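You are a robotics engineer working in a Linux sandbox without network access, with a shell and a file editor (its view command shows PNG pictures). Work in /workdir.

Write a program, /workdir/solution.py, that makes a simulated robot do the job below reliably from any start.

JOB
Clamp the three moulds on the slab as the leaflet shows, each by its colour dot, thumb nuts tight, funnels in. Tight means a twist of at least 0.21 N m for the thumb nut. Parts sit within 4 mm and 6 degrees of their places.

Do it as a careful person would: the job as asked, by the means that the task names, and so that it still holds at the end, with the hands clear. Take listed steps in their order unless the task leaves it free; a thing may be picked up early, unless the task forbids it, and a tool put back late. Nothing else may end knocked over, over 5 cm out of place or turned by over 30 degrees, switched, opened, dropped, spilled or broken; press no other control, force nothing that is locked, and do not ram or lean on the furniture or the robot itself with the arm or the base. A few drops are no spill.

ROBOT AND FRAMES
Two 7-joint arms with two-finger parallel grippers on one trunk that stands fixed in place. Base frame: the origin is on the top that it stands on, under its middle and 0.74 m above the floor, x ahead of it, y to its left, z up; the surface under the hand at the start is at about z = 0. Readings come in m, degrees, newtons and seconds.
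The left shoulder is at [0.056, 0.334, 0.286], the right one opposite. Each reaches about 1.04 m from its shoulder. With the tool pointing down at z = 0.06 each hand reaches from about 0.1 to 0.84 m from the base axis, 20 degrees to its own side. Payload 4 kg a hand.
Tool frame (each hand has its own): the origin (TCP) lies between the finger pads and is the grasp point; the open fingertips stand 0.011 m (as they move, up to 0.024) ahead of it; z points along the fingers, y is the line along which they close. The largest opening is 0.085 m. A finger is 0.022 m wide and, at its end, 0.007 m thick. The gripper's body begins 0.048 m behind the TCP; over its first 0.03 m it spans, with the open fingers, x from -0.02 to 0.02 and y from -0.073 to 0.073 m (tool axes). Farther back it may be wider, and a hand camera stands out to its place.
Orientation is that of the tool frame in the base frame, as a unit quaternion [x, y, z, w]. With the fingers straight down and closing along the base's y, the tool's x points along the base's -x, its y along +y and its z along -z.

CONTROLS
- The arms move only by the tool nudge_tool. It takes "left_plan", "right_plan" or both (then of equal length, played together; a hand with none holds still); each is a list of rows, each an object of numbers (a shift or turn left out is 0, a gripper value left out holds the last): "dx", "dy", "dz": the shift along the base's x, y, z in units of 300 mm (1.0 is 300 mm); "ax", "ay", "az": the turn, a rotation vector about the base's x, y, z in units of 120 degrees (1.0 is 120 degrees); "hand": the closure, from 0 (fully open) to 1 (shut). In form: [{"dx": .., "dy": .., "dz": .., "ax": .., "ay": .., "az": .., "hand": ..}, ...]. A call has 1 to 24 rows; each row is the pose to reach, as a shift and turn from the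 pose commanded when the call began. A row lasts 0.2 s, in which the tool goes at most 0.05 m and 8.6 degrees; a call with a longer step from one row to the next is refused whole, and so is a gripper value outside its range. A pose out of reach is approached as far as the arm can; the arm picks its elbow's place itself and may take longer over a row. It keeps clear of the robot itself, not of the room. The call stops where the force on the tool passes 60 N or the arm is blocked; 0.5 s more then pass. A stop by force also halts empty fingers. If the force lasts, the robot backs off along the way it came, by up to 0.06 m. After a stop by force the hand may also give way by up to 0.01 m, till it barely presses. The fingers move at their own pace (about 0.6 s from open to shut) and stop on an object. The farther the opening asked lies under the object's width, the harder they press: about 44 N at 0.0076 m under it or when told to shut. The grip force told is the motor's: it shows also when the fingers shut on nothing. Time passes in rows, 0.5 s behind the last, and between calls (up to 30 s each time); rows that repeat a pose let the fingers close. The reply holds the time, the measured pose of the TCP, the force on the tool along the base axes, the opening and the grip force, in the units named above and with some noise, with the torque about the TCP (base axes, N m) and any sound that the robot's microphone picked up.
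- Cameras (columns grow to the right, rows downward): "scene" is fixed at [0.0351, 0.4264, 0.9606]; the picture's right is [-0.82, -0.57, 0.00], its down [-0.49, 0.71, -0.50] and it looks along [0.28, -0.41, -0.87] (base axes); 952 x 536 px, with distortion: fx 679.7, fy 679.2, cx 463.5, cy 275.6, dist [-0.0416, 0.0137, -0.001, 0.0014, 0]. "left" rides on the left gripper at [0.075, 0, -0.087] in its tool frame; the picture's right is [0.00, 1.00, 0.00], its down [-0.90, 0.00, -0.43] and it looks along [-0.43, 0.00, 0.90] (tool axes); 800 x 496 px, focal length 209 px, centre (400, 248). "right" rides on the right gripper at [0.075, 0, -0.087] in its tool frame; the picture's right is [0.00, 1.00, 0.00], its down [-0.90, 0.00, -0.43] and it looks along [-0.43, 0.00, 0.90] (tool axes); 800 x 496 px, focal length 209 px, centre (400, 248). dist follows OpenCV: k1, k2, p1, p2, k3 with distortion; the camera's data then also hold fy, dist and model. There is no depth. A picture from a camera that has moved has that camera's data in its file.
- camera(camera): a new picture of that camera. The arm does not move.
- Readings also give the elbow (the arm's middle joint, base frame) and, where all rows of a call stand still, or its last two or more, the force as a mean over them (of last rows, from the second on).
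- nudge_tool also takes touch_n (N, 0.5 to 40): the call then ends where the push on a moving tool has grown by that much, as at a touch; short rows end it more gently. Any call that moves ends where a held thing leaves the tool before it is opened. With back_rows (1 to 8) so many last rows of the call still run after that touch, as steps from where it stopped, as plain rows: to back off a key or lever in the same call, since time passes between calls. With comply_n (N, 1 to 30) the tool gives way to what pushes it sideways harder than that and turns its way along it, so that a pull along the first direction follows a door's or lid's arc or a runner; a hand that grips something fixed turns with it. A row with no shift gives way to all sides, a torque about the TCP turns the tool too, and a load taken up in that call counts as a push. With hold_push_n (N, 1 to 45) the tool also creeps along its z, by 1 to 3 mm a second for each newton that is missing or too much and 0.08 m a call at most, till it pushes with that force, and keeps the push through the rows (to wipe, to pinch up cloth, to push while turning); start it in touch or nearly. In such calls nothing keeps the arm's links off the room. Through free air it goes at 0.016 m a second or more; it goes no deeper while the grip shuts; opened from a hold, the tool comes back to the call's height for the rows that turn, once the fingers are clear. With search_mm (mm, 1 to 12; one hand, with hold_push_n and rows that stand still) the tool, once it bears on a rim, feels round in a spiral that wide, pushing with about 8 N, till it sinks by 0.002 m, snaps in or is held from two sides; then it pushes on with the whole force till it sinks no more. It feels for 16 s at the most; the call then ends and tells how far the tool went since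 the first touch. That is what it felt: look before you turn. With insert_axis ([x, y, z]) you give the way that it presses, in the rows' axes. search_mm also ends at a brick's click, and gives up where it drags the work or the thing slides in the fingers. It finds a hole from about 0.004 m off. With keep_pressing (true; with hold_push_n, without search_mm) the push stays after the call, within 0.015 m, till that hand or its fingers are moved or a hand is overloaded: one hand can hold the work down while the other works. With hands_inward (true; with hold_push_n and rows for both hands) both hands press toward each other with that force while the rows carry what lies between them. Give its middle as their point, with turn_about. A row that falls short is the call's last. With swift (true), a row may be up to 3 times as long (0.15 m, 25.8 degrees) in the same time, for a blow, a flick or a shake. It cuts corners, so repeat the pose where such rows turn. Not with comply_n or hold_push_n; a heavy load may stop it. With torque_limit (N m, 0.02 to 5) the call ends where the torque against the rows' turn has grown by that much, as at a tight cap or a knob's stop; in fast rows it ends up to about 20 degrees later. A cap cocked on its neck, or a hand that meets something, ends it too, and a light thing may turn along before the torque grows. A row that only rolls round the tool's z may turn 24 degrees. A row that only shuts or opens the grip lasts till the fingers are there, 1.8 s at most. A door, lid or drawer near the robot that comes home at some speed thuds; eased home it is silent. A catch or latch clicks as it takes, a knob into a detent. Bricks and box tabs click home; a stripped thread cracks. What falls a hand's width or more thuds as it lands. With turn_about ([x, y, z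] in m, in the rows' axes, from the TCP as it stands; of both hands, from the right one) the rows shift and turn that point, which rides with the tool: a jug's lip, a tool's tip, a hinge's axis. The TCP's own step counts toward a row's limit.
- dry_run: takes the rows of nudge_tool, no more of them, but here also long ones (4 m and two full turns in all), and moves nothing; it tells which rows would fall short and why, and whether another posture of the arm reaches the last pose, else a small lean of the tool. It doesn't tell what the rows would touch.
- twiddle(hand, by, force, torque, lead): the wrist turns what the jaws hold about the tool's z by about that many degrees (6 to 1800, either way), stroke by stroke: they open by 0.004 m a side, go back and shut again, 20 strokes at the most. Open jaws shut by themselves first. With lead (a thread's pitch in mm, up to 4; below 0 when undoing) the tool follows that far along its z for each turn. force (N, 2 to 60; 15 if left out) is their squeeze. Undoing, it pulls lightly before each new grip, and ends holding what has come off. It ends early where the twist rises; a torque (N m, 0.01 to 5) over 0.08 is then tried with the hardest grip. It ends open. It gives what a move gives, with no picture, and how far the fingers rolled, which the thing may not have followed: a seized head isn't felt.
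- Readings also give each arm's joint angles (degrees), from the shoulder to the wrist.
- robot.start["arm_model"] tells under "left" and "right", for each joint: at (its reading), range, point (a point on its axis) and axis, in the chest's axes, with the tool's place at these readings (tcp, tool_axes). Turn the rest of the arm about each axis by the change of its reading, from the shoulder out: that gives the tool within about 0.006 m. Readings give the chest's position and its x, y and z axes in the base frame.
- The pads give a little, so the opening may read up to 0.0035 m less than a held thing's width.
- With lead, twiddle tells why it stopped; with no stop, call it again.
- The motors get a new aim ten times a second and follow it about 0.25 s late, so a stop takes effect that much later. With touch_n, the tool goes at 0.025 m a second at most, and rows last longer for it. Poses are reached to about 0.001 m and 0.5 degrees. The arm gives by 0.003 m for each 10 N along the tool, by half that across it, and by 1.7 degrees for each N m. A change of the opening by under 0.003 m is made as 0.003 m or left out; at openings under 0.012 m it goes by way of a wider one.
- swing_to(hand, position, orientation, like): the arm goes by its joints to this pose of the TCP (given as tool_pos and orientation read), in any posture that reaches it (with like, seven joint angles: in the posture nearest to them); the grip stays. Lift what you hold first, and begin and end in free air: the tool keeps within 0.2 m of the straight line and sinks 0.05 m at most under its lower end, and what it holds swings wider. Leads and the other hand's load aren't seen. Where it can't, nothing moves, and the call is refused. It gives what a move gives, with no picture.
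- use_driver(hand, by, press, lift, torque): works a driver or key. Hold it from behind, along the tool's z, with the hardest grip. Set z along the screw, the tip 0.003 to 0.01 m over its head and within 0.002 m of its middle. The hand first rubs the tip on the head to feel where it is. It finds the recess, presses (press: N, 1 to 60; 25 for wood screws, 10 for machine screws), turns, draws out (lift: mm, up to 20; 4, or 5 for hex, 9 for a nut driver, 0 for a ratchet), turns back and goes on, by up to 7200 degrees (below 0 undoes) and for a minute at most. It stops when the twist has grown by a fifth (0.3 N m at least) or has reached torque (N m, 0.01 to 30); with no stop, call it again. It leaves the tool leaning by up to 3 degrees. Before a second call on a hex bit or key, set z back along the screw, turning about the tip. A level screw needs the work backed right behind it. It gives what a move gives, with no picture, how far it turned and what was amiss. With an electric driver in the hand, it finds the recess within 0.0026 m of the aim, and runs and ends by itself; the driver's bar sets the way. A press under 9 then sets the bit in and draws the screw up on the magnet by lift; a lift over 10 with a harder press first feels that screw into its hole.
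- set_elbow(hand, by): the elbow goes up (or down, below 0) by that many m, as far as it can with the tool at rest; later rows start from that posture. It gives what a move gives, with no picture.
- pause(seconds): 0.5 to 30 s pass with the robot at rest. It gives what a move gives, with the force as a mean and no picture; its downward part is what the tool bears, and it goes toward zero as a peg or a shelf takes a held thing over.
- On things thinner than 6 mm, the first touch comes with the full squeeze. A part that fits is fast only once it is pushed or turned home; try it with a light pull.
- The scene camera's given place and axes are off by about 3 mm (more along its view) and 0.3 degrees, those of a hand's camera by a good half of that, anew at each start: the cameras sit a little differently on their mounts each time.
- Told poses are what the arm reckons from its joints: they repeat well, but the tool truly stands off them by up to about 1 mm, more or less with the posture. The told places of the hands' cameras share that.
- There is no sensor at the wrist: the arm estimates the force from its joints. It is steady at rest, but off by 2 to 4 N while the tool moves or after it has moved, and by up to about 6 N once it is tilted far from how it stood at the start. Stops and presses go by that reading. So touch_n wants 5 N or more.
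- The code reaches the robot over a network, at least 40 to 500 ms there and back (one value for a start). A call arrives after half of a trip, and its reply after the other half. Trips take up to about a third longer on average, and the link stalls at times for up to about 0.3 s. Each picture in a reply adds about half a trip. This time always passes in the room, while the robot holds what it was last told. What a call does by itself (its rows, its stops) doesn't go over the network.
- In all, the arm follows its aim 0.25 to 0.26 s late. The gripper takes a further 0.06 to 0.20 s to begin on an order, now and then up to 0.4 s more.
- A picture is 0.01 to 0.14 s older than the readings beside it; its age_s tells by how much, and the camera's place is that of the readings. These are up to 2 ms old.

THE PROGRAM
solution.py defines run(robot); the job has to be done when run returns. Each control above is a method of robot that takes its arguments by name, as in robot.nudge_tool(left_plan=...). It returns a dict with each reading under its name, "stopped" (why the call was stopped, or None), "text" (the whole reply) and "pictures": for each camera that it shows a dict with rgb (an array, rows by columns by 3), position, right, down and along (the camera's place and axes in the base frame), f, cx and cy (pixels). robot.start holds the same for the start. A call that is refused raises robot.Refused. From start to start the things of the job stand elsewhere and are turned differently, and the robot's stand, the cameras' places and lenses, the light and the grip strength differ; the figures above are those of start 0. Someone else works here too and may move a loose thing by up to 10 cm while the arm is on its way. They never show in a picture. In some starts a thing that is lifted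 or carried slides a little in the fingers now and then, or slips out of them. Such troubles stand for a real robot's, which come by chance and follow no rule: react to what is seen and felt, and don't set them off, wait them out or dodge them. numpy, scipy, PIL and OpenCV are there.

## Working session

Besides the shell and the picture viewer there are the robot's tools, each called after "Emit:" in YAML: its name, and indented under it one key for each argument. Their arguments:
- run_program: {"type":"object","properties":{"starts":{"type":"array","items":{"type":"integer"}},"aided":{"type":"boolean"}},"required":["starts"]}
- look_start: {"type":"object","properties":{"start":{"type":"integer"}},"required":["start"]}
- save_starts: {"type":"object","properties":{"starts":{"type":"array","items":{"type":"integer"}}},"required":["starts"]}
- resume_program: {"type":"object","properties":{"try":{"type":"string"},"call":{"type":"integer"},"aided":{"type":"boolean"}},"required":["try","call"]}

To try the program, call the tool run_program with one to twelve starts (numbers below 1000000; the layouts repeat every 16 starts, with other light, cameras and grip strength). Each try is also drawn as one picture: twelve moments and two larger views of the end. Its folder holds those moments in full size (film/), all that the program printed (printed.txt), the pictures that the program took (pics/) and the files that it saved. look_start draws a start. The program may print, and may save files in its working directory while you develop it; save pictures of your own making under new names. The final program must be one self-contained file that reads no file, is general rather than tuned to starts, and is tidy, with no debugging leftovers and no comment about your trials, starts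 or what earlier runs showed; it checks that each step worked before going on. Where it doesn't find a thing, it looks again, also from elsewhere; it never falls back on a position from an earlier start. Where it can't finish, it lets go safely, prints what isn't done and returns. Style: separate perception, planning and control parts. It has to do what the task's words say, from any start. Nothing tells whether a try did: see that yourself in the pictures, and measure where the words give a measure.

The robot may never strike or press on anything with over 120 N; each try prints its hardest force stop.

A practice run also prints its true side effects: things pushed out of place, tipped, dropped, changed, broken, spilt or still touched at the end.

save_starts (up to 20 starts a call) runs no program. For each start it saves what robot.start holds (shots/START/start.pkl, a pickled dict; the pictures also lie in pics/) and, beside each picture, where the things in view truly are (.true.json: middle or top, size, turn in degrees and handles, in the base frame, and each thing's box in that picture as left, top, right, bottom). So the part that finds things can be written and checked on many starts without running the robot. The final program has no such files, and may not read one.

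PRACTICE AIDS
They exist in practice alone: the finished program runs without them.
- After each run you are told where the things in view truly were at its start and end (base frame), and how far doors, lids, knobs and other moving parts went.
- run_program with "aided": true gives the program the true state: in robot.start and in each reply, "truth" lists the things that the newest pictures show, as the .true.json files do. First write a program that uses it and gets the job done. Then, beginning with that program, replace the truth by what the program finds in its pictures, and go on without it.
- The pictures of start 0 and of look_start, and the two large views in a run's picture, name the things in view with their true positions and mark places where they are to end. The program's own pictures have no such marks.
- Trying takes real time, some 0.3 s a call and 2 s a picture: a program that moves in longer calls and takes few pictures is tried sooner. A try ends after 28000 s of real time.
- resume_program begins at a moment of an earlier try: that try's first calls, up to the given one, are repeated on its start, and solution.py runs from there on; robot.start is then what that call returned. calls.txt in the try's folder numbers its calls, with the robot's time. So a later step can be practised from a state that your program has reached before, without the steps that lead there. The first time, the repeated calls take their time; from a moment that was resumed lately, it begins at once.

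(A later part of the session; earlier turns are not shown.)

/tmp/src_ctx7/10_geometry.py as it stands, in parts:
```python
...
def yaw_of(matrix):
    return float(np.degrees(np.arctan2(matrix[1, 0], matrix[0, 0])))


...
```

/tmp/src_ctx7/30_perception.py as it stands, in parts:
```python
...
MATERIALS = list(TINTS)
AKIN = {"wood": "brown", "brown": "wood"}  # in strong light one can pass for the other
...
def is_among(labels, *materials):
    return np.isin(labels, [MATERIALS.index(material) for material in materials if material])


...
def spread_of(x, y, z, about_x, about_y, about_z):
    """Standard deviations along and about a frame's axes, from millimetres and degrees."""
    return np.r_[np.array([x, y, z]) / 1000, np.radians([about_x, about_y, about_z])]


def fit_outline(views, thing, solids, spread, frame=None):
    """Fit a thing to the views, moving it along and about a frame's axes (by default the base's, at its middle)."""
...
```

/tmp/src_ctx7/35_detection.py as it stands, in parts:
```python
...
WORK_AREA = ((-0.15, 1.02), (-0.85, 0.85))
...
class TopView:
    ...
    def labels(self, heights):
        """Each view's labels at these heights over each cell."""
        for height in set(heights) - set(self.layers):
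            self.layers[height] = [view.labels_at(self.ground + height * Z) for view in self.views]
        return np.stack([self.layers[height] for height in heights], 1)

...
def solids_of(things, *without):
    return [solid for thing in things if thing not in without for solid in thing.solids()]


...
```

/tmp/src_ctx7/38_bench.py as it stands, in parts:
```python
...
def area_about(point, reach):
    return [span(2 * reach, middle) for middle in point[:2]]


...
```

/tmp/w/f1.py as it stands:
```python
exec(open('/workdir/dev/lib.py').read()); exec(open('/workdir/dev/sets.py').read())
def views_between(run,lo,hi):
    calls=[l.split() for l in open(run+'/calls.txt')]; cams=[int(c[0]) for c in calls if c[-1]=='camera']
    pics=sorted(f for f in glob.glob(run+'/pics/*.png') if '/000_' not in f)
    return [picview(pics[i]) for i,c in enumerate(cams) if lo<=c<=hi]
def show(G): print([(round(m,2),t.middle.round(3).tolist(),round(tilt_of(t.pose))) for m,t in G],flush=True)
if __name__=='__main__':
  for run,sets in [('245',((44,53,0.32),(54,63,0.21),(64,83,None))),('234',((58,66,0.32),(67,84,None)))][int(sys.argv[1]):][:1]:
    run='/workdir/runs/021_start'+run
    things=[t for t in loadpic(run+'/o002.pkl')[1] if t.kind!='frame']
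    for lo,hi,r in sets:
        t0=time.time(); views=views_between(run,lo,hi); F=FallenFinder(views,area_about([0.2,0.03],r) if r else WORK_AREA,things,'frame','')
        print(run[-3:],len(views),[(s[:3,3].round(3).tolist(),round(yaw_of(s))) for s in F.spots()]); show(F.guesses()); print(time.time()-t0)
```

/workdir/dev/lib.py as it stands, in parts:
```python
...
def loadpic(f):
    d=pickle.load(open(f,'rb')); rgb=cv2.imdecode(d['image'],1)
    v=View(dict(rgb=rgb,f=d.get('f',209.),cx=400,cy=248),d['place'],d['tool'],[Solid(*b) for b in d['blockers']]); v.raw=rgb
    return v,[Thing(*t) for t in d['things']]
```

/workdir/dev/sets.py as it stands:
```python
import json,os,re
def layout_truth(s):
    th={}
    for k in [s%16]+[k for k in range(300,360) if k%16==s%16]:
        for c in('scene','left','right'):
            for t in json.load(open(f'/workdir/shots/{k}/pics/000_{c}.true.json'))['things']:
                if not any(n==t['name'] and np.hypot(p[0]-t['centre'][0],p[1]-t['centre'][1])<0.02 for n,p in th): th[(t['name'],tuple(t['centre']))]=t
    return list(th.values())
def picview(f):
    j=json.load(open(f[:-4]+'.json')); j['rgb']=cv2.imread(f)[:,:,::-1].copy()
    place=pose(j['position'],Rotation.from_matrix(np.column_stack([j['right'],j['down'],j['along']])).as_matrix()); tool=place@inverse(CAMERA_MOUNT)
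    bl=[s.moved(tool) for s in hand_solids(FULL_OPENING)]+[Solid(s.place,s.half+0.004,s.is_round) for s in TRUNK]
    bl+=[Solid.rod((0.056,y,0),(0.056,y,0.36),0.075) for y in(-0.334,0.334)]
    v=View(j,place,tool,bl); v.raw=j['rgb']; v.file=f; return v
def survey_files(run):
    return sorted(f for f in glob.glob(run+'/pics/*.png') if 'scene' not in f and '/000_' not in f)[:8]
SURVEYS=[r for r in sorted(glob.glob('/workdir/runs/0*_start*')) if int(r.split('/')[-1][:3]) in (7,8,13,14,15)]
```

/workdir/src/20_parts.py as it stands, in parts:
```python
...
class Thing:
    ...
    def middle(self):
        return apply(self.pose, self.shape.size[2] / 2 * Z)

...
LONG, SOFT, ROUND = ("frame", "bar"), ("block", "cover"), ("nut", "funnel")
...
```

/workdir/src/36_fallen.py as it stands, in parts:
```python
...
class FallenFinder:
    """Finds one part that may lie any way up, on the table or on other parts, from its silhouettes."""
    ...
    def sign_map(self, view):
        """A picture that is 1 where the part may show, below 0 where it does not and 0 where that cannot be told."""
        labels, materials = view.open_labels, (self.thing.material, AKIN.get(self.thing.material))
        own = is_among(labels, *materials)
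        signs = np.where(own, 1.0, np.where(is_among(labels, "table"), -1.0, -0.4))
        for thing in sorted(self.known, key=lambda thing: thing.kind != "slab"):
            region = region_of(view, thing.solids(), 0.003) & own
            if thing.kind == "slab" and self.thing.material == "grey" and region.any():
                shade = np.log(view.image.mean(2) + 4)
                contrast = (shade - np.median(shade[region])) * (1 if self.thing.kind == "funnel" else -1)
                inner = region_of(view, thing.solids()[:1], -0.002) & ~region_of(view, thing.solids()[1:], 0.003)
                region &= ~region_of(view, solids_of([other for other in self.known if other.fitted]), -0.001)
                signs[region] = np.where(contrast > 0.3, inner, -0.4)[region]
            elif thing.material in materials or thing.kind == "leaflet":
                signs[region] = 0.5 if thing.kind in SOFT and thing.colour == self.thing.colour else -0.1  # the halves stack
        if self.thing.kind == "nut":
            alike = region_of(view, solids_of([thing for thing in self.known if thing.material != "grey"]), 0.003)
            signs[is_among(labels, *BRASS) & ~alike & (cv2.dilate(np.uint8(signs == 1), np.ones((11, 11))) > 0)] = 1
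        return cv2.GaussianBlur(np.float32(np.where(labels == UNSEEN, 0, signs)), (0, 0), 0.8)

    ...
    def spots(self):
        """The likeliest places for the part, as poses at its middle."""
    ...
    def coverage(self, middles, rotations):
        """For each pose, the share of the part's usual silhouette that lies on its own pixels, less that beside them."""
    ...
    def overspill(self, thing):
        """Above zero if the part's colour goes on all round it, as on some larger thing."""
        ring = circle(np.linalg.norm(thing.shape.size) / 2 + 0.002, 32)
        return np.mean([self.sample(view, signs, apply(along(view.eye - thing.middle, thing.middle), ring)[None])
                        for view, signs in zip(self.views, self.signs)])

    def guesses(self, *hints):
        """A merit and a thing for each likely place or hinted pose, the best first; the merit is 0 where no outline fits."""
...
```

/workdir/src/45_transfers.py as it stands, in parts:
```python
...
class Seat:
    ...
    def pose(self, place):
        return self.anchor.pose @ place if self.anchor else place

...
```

View /tmp/a.png

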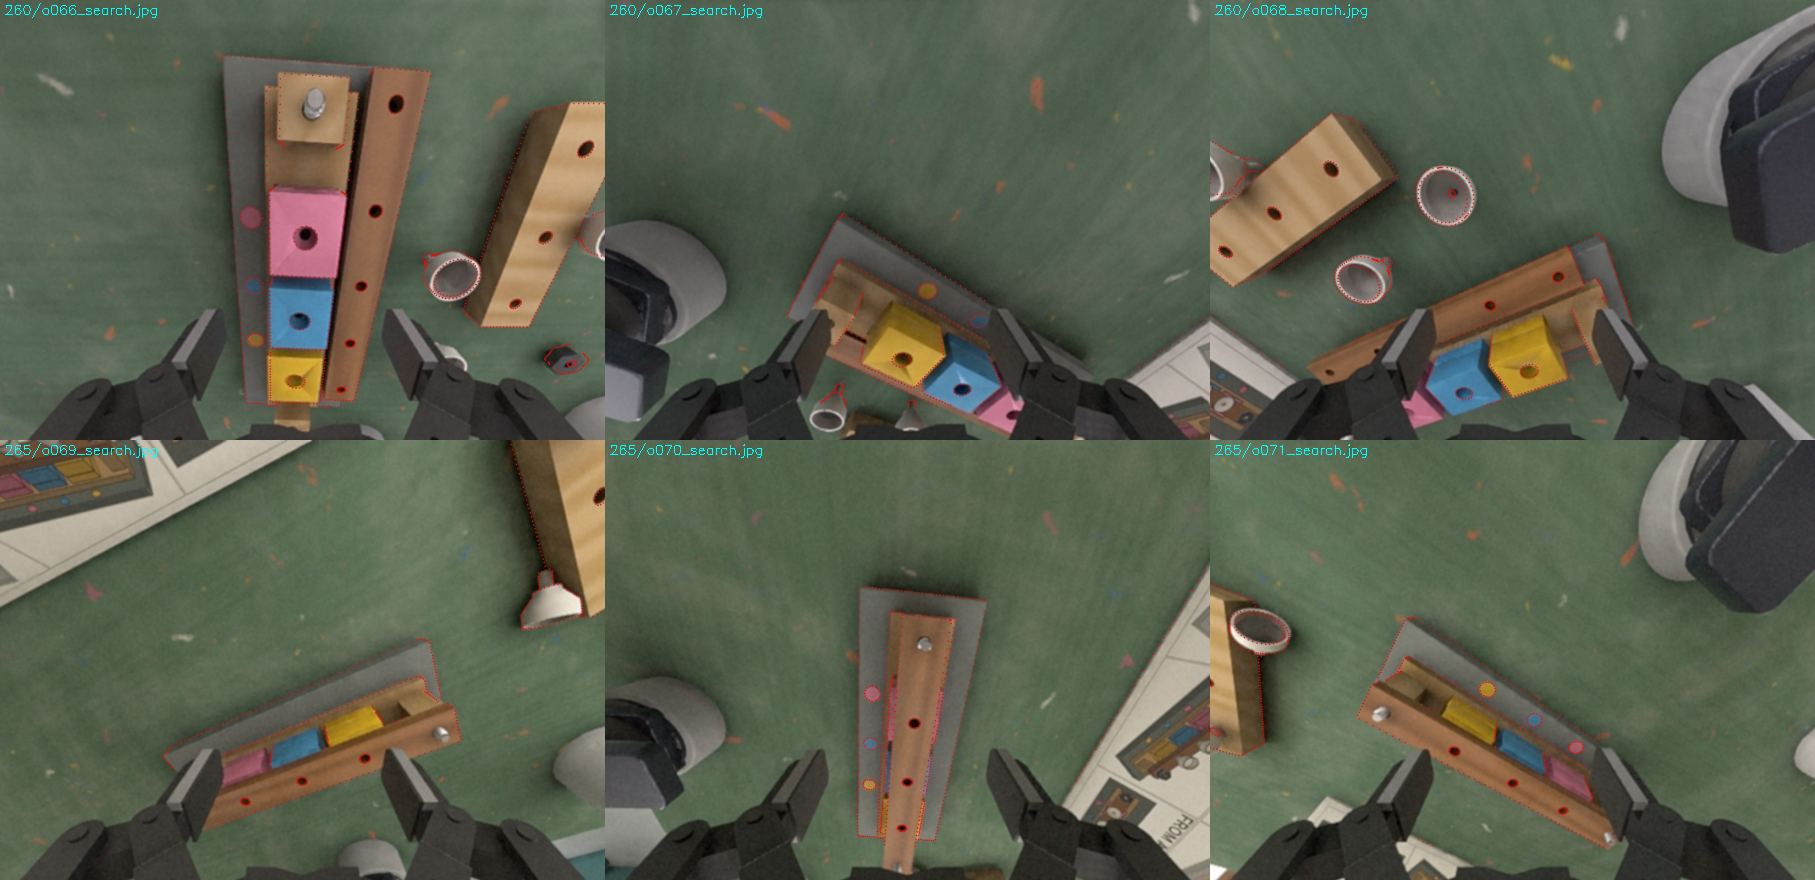

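```bash
cd /workdir; cp -r src /tmp/src_ctx8; bash build.sh; cat > /tmp/w/g1.py <<'E'
__name__='x'
exec(open('/tmp/w/f1.py').read())
run='/workdir/runs/022_start265'
L=[loadpic(run+'/o%03d.pkl'%i) for i in (69,70,71)]
views=[l[0] for l in L]; things=L[0][1][:-1]; bar=L[0][1][-1]
F=FallenFinder(views,area_about(bar.middle,0.21),things,'bar','')
print(F.coverage(bar.middle[None],Rotation.from_matrix(bar.pose[None,:3,:3])),F.overspill(bar),fit_outline(views,bar,solids_of(things),spread_of(2.5,2.5,2.5,6,1,1)).agreement)
pal=np.random.default_rng(1).integers(0,255,(20,3)).astype(np.uint8)
cv2.imwrite('/tmp/a.png',np.vstack([np.hstack([np.dstack([np.uint8(127+127*s)]*3)[:400,130:680] for s in F.signs]),np.hstack([pal[v.open_labels][:400,130:680] for v in views])]))
print(MATERIALS,AKIN)
E
python3 /tmp/w/g1.py; sed -n 1,110p src/30_perception.py
```

```text
[0.09680063] -0.36576095 0.9863387978142076
# ============================================================================
# Perception: pictures, colours and the fit of a part's outline
# ============================================================================

# Each material's tint: its warmth (red over blue) and its greenness, in logarithms.
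TINTS = {"table": (0, 0.238), "grey": (0.01, 0.035), "wood": (0.3, 0.095), "brown": (0.31, 0), "yellow": (0.68, 0.42),
         "pink": (0.19, -0.42), "blue": (-0.5, 0.22), "teal": (-0.24, 0.31)}
MATERIALS = list(TINTS)
AKIN = {"wood": "brown", "brown": "wood"}  # in strong light one can pass for the other
UNSEEN = 255


def is_among(labels, *materials):
    return np.isin(labels, [MATERIALS.index(material) for material in materials if material])


class View:
    """A picture from a hand's camera, with its place and the robot's parts that block it."""

    def __init__(self, picture, place, tool, blockers):
        self.place, self.tool, self.blockers = place, tool, blockers
        self.focal, self.centre = picture["f"], np.array([picture["cx"], picture["cy"]]) - 0.5
        self.image = cv2.GaussianBlur(picture["rgb"].astype(np.float32), (0, 0), 0.6)
        tint = np.log(cv2.GaussianBlur(self.image, (0, 0), 0.6) + 4) @ np.float32([[0.5, -0.5], [0, 1], [-0.5, -0.5]])
        tints = np.float32(list(TINTS.values()))
        self.labels = np.uint8(((tint - self.cast(tint)) @ tints.T - (tints ** 2).sum(1) / 2).argmax(2))

    def cast(self, tint):
        """The colour cast of the light and the camera, judged by the table; some of its greenness is lost to sheen."""
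        ground, tint = self.ground(), tint[1::4, 1::4]
        middle = (np.abs(ground[..., :2] - (0.4, 0)) < (0.35, 0.62)).all(2)
        table = tint[middle & (np.abs(tint - TINTS["table"]) < (0.3, 0.1)).all(2)]
        return np.float32((np.median(table, 0) - TINTS["table"]) * (1, 0.65) if len(table) > 100 else (0, 0))

    def ground(self):
        """Where the ray through every fourth pixel meets the table's plane."""
        height, width = self.image.shape[:2]
        pixels = np.stack(np.meshgrid(np.arange(1.5, width, 4), np.arange(1.5, height, 4)), -1)
        rays = np.dstack([(pixels - self.centre) / self.focal, np.ones(pixels.shape[:2])]) @ self.place[:3, :3].T
        return self.eye + rays * (self.eye[2] / np.maximum(-rays[..., 2:], 0.15))

    @property
    def eye(self):
        return self.place[:3, 3]

    def depth(self, points):
        return (points - self.eye) @ self.place[:3, 2]

    def project(self, points):
        local = (points - self.eye) @ self.place[:3, :3]
        return self.focal * local[..., :2] / np.maximum(local[..., 2:], 1e-3) + self.centre

    def shows(self, points, solids=(), grow=0.0015):
        """Whether each point is in the picture, with neither the robot nor a solid before it."""
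        pixels = self.project(points)
        shown = (self.depth(points) > 0.03) & ((pixels > 3) & (pixels < np.array(self.image.shape[1::-1]) - 4)).all(1)
        for solid in itertools.chain(self.blockers, solids):
            if shown.any():
                shown[shown] = ~solid.hides(self.eye, points[shown], grow)
        return shown

    def colours(self, pixels):
        return cv2.remap(self.image, pixels.astype(np.float32), None, cv2.INTER_CUBIC, borderMode=cv2.BORDER_REPLICATE)

    def shades(self, points):
        """The logarithm of the brightness at some points."""
        return np.log(self.colours(self.project(points)[None])[0].mean(1).clip(0) + 4)

    @cached_property
    def open_labels(self):
        """The labels, with UNSEEN wherever the robot hides the table."""
        ground = self.ground()
        shown = np.uint8(self.shows(ground.reshape(-1, 3), grow=0.003).reshape(ground.shape[:2]))
        return np.where(cv2.resize(shown, self.labels.shape[::-1], interpolation=cv2.INTER_NEAREST), self.labels, UNSEEN)

    def labels_at(self, points, labels=None):
        labels = self.open_labels if labels is None else labels
        return cv2.remap(labels, self.project(points).astype(np.float32), None, cv2.INTER_NEAREST, borderValue=UNSEEN)

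    def is_made_of(self, pixels, *materials):
        columns, rows = np.moveaxis(np.clip(np.rint(pixels), 0, np.array(self.labels.shape[::-1]) - 1).astype(int), -1, 0)
        return is_among(self.labels[rows, columns], *materials)


class Trace:
    """A thing's outline as some views should show it, with the edges found across each of its points."""

    STEP = 0.25  # pixels between the samples across the outline

    def __init__(self, views, thing, solids, reach):
        self.offsets = np.arange(-reach, reach + self.STEP, self.STEP)
        parts = [self.sample(view, thing, solids) for view in views]
        self.points, self.slopes, self.contrast, self.strength = (np.concatenate(part) for part in zip(*parts))
        self.view_index = np.repeat(np.arange(len(views)), [len(part[0]) for part in parts])

    def sample(self, view, thing, solids):
        rows = thing.shape.outline(apply(inverse(thing.pose), view.eye))
        rows = rows[view.shows(apply(thing.pose, rows[:, :3]), solids)]
        if not len(rows):
            return (np.zeros((0, 3)),) * 2 + (np.zeros((0, len(self.offsets))),) * 2
        points, rotation = apply(thing.pose, rows[:, :3]), thing.pose[:3, :3]
        pixels = view.project(points)
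        rates = (view.project(points[:, None] + 1e-5 * np.eye(3)) - pixels[:, None]) / 1e-5
        normals = unit(np.einsum("ni,nij->nj", rows[:, 3:6] @ rotation.T, rates))[:, ::-1] * [1, -1]
        slopes = np.einsum("nij,nj->ni", rates, normals)
        outward = np.where((slopes * (rows[:, 6:9] @ rotation.T)).sum(1, keepdims=True) < 0, -1, 1)
        normals, slopes = normals * outward, slopes * outward

        def across(extra):
            return pixels[:, None] + (self.offsets + extra)[:, None] * normals[:, None]Traceback (most recent call last):
  File "/tmp/w/g1.py", line 9, in <module>
    cv2.imwrite('/tmp/a.png',np.vstack([np.hstack([np.dstack([np.uint8(127+127*s)]*3)[:400,130:680] for s in F.signs]),np.hstack([pal[v.open_labels][:400,130:680] for v in views])]))
                                                                                                                                  ~~~^^^^^^^^^^^^^^^
IndexError: index 255 is out of bounds for axis 0 with size 20
```

View /tmp/a.png

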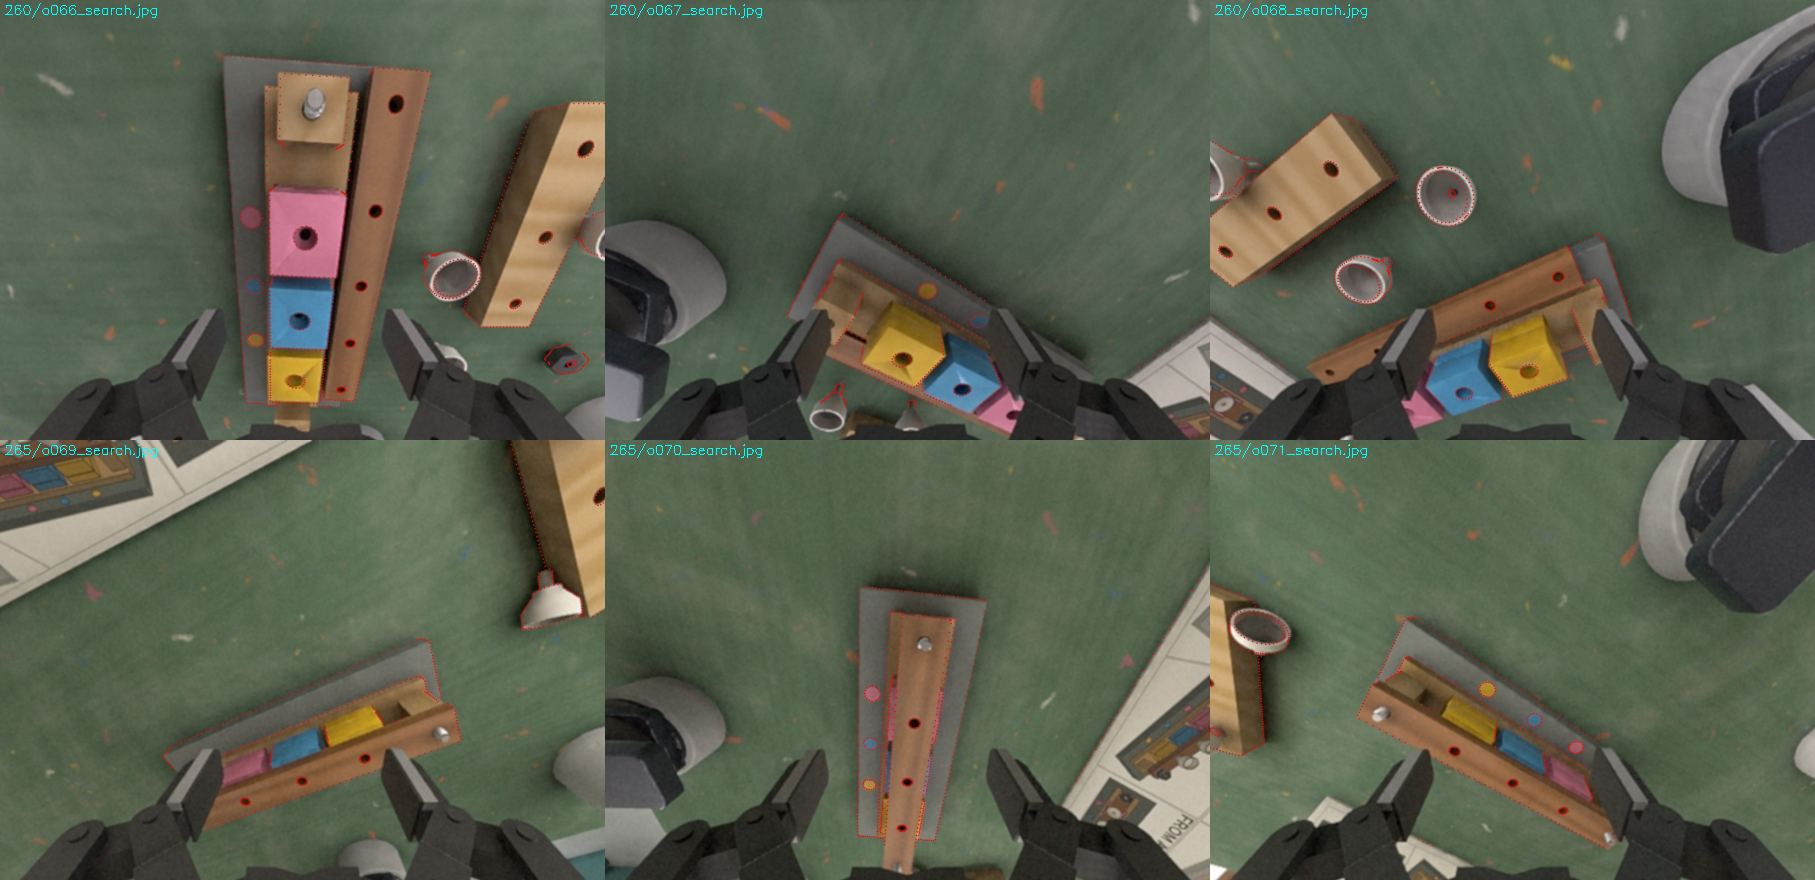

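```bash
cd /workdir; python3 - <<'E'
import re
p='src/36_fallen.py'; s=open(p).read()
old='''            elif thing.material in materials or thing.kind == "leaflet":
                signs[region] = 0.5 if thing.kind in SOFT and thing.colour == self.thing.colour else -0.1  # the halves stack
'''
new='''            elif thing.material == materials[1]:
                signs[region] = np.where(is_among(labels[region], materials[0]), 0.7, -0.1)
            elif thing.material == materials[0] or thing.kind == "leaflet":
                signs[region] = 0.5 if thing.kind in SOFT else -0.1  # the halves of a mould stack
'''
assert old in s; open(p,'w').write(s.replace(old,new))
E
bash build.sh; cat > /tmp/w/g2.py <<'E'
__name__='x'
exec(open('/tmp/w/f1.py').read())
part=int(sys.argv[1])
for run,o,sets in [[('265',69,((498,505,0.32),(506,511,0.21),(512,529,None))),('266',77,((565,572,.32),(573,578,.21)))],[('260',66,((429,436,0.32),(443,460,None),(468,474,0.21))),('267',87,((618,625,.32),(626,631,.21)))]][part]:
    run='/workdir/runs/022_start'+run
    T=loadpic(run+'/o%03d.pkl'%o)[1]; things=T[:-1]; print(run[-3:],T[-1].middle.round(3))
    for lo,hi,r in sets:
        t0=time.time(); views=views_between(run,lo,hi); F=FallenFinder(views,area_about(T[-1].middle,r) if r else WORK_AREA,things,'bar','')
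        print(len(views),[(s[:3,3].round(3).tolist(),round(yaw_of(s))) for s in F.spots()]); show(F.guesses()); print(round(time.time()-t0))
E
bash /tmp/w/two.sh /tmp/w/g2.py
```

```text
265 [ 0.264 -0.017  0.073]
3 [([0.265, -0.007, 0.05], 80), ([0.265, -0.028, 0.05], 80), ([0.265, -0.019, 0.075], 88)]
[(np.float64(1.64), [0.264, -0.017, 0.075], 1)]
8
3 [([0.267, -0.02, 0.05], 88), ([0.264, -0.017, 0.075], 88)]
[(np.float64(1.52), [0.264, -0.016, 0.074], 0)]
6
8 [([0.243, -0.016, 0.008], 88), ([0.249, -0.016, 0.03], 88), ([0.255, -0.028, 0.05], 88), ([0.264, -0.016, 0.075], 88)]
[(np.float64(1.02), [0.252, -0.015, 0.037], 0)]
22
266 [0.247 0.078 0.028]
3 [([0.251, 0.088, 0.008], 88), ([0.248, 0.079, 0.03], 88), ([0.245, 0.079, 0.05], 88), ([0.236, 0.079, 0.075], 88)]
[(np.float64(2.16), [0.248, 0.077, 0.027], 1)]
10
3 [([0.238, 0.075, 0.008], 88), ([0.25, 0.078, 0.03], 88), ([0.256, 0.078, 0.05], 88), ([0.271, 0.072, 0.075], 88)]
[(np.float64(1.63), [0.247, 0.078, 0.028], 0)]
8
260 [0.281 0.02  0.028]
3 [([0.282, 0.048, 0.05], 176), ([0.279, 0.048, 0.075], 176)]
[(0.0, [0.286, 0.046, 0.064], 1)]
7
8 [([0.303, 0.056, 0.008], 176), ([0.294, 0.056, 0.03], 176), ([0.24, 0.059, 0.03], 176), ([0.288, 0.053, 0.05], 176), ([0.267, 0.056, 0.05], 176), ([0.282, 0.05, 0.075], 176)]
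[(0.0, [0.3, 0.057, 0.007], 1)]
29
3 [([0.284, 0.014, 0.008], 176), ([0.356, 0.008, 0.008], 176), ([0.278, 0.02, 0.03], 176), ([0.275, 0.023, 0.05], 0), ([0.323, 0.023, 0.05], 176), ([0.272, 0.02, 0.075], 8)]
[(np.float64(1.4), [0.281, 0.02, 0.029], 5), (np.float64(1.1), [0.34, 0.016, 0.028], 2)]
13
267 [0.414 0.2   0.028]
3 [([0.415, 0.204, 0.008], 92), ([0.415, 0.201, 0.03], 88), ([0.412, 0.198, 0.05], 92), ([0.409, 0.204, 0.075], 88)]
[(np.float64(1.86), [0.413, 0.201, 0.034], 8)]
10
3 [([0.417, 0.2, 0.03], 88), ([0.423, 0.194, 0.05], 92), ([0.444, 0.194, 0.075], 88)]
[(np.float64(1.54), [0.414, 0.2, 0.03], 1)]
7
```

```bash
cd /workdir; cat > /tmp/w/g1.py <<'E'
__name__='x'
exec(open('/tmp/w/f1.py').read())
pal=np.zeros((256,3),np.uint8); pal[:8]=[(60,110,60),(150,150,150),(120,220,255),(20,40,160),(0,255,255),(200,120,255),(255,120,0),(160,160,0)]
rows=[]
for run,o in(('265',69),('260',66),('267',87)):
  run='/workdir/runs/022_start'+run
  L=[loadpic(run+'/o%03d.pkl'%i) for i in (o,o+1,o+2)]
  rows.append(np.hstack([pal[l[0].open_labels][30:380,150:650] for l in L]))
cv2.imwrite('/tmp/a.png',np.vstack(rows))
E
python3 /tmp/w/g1.py
```

```text
(no output)
```

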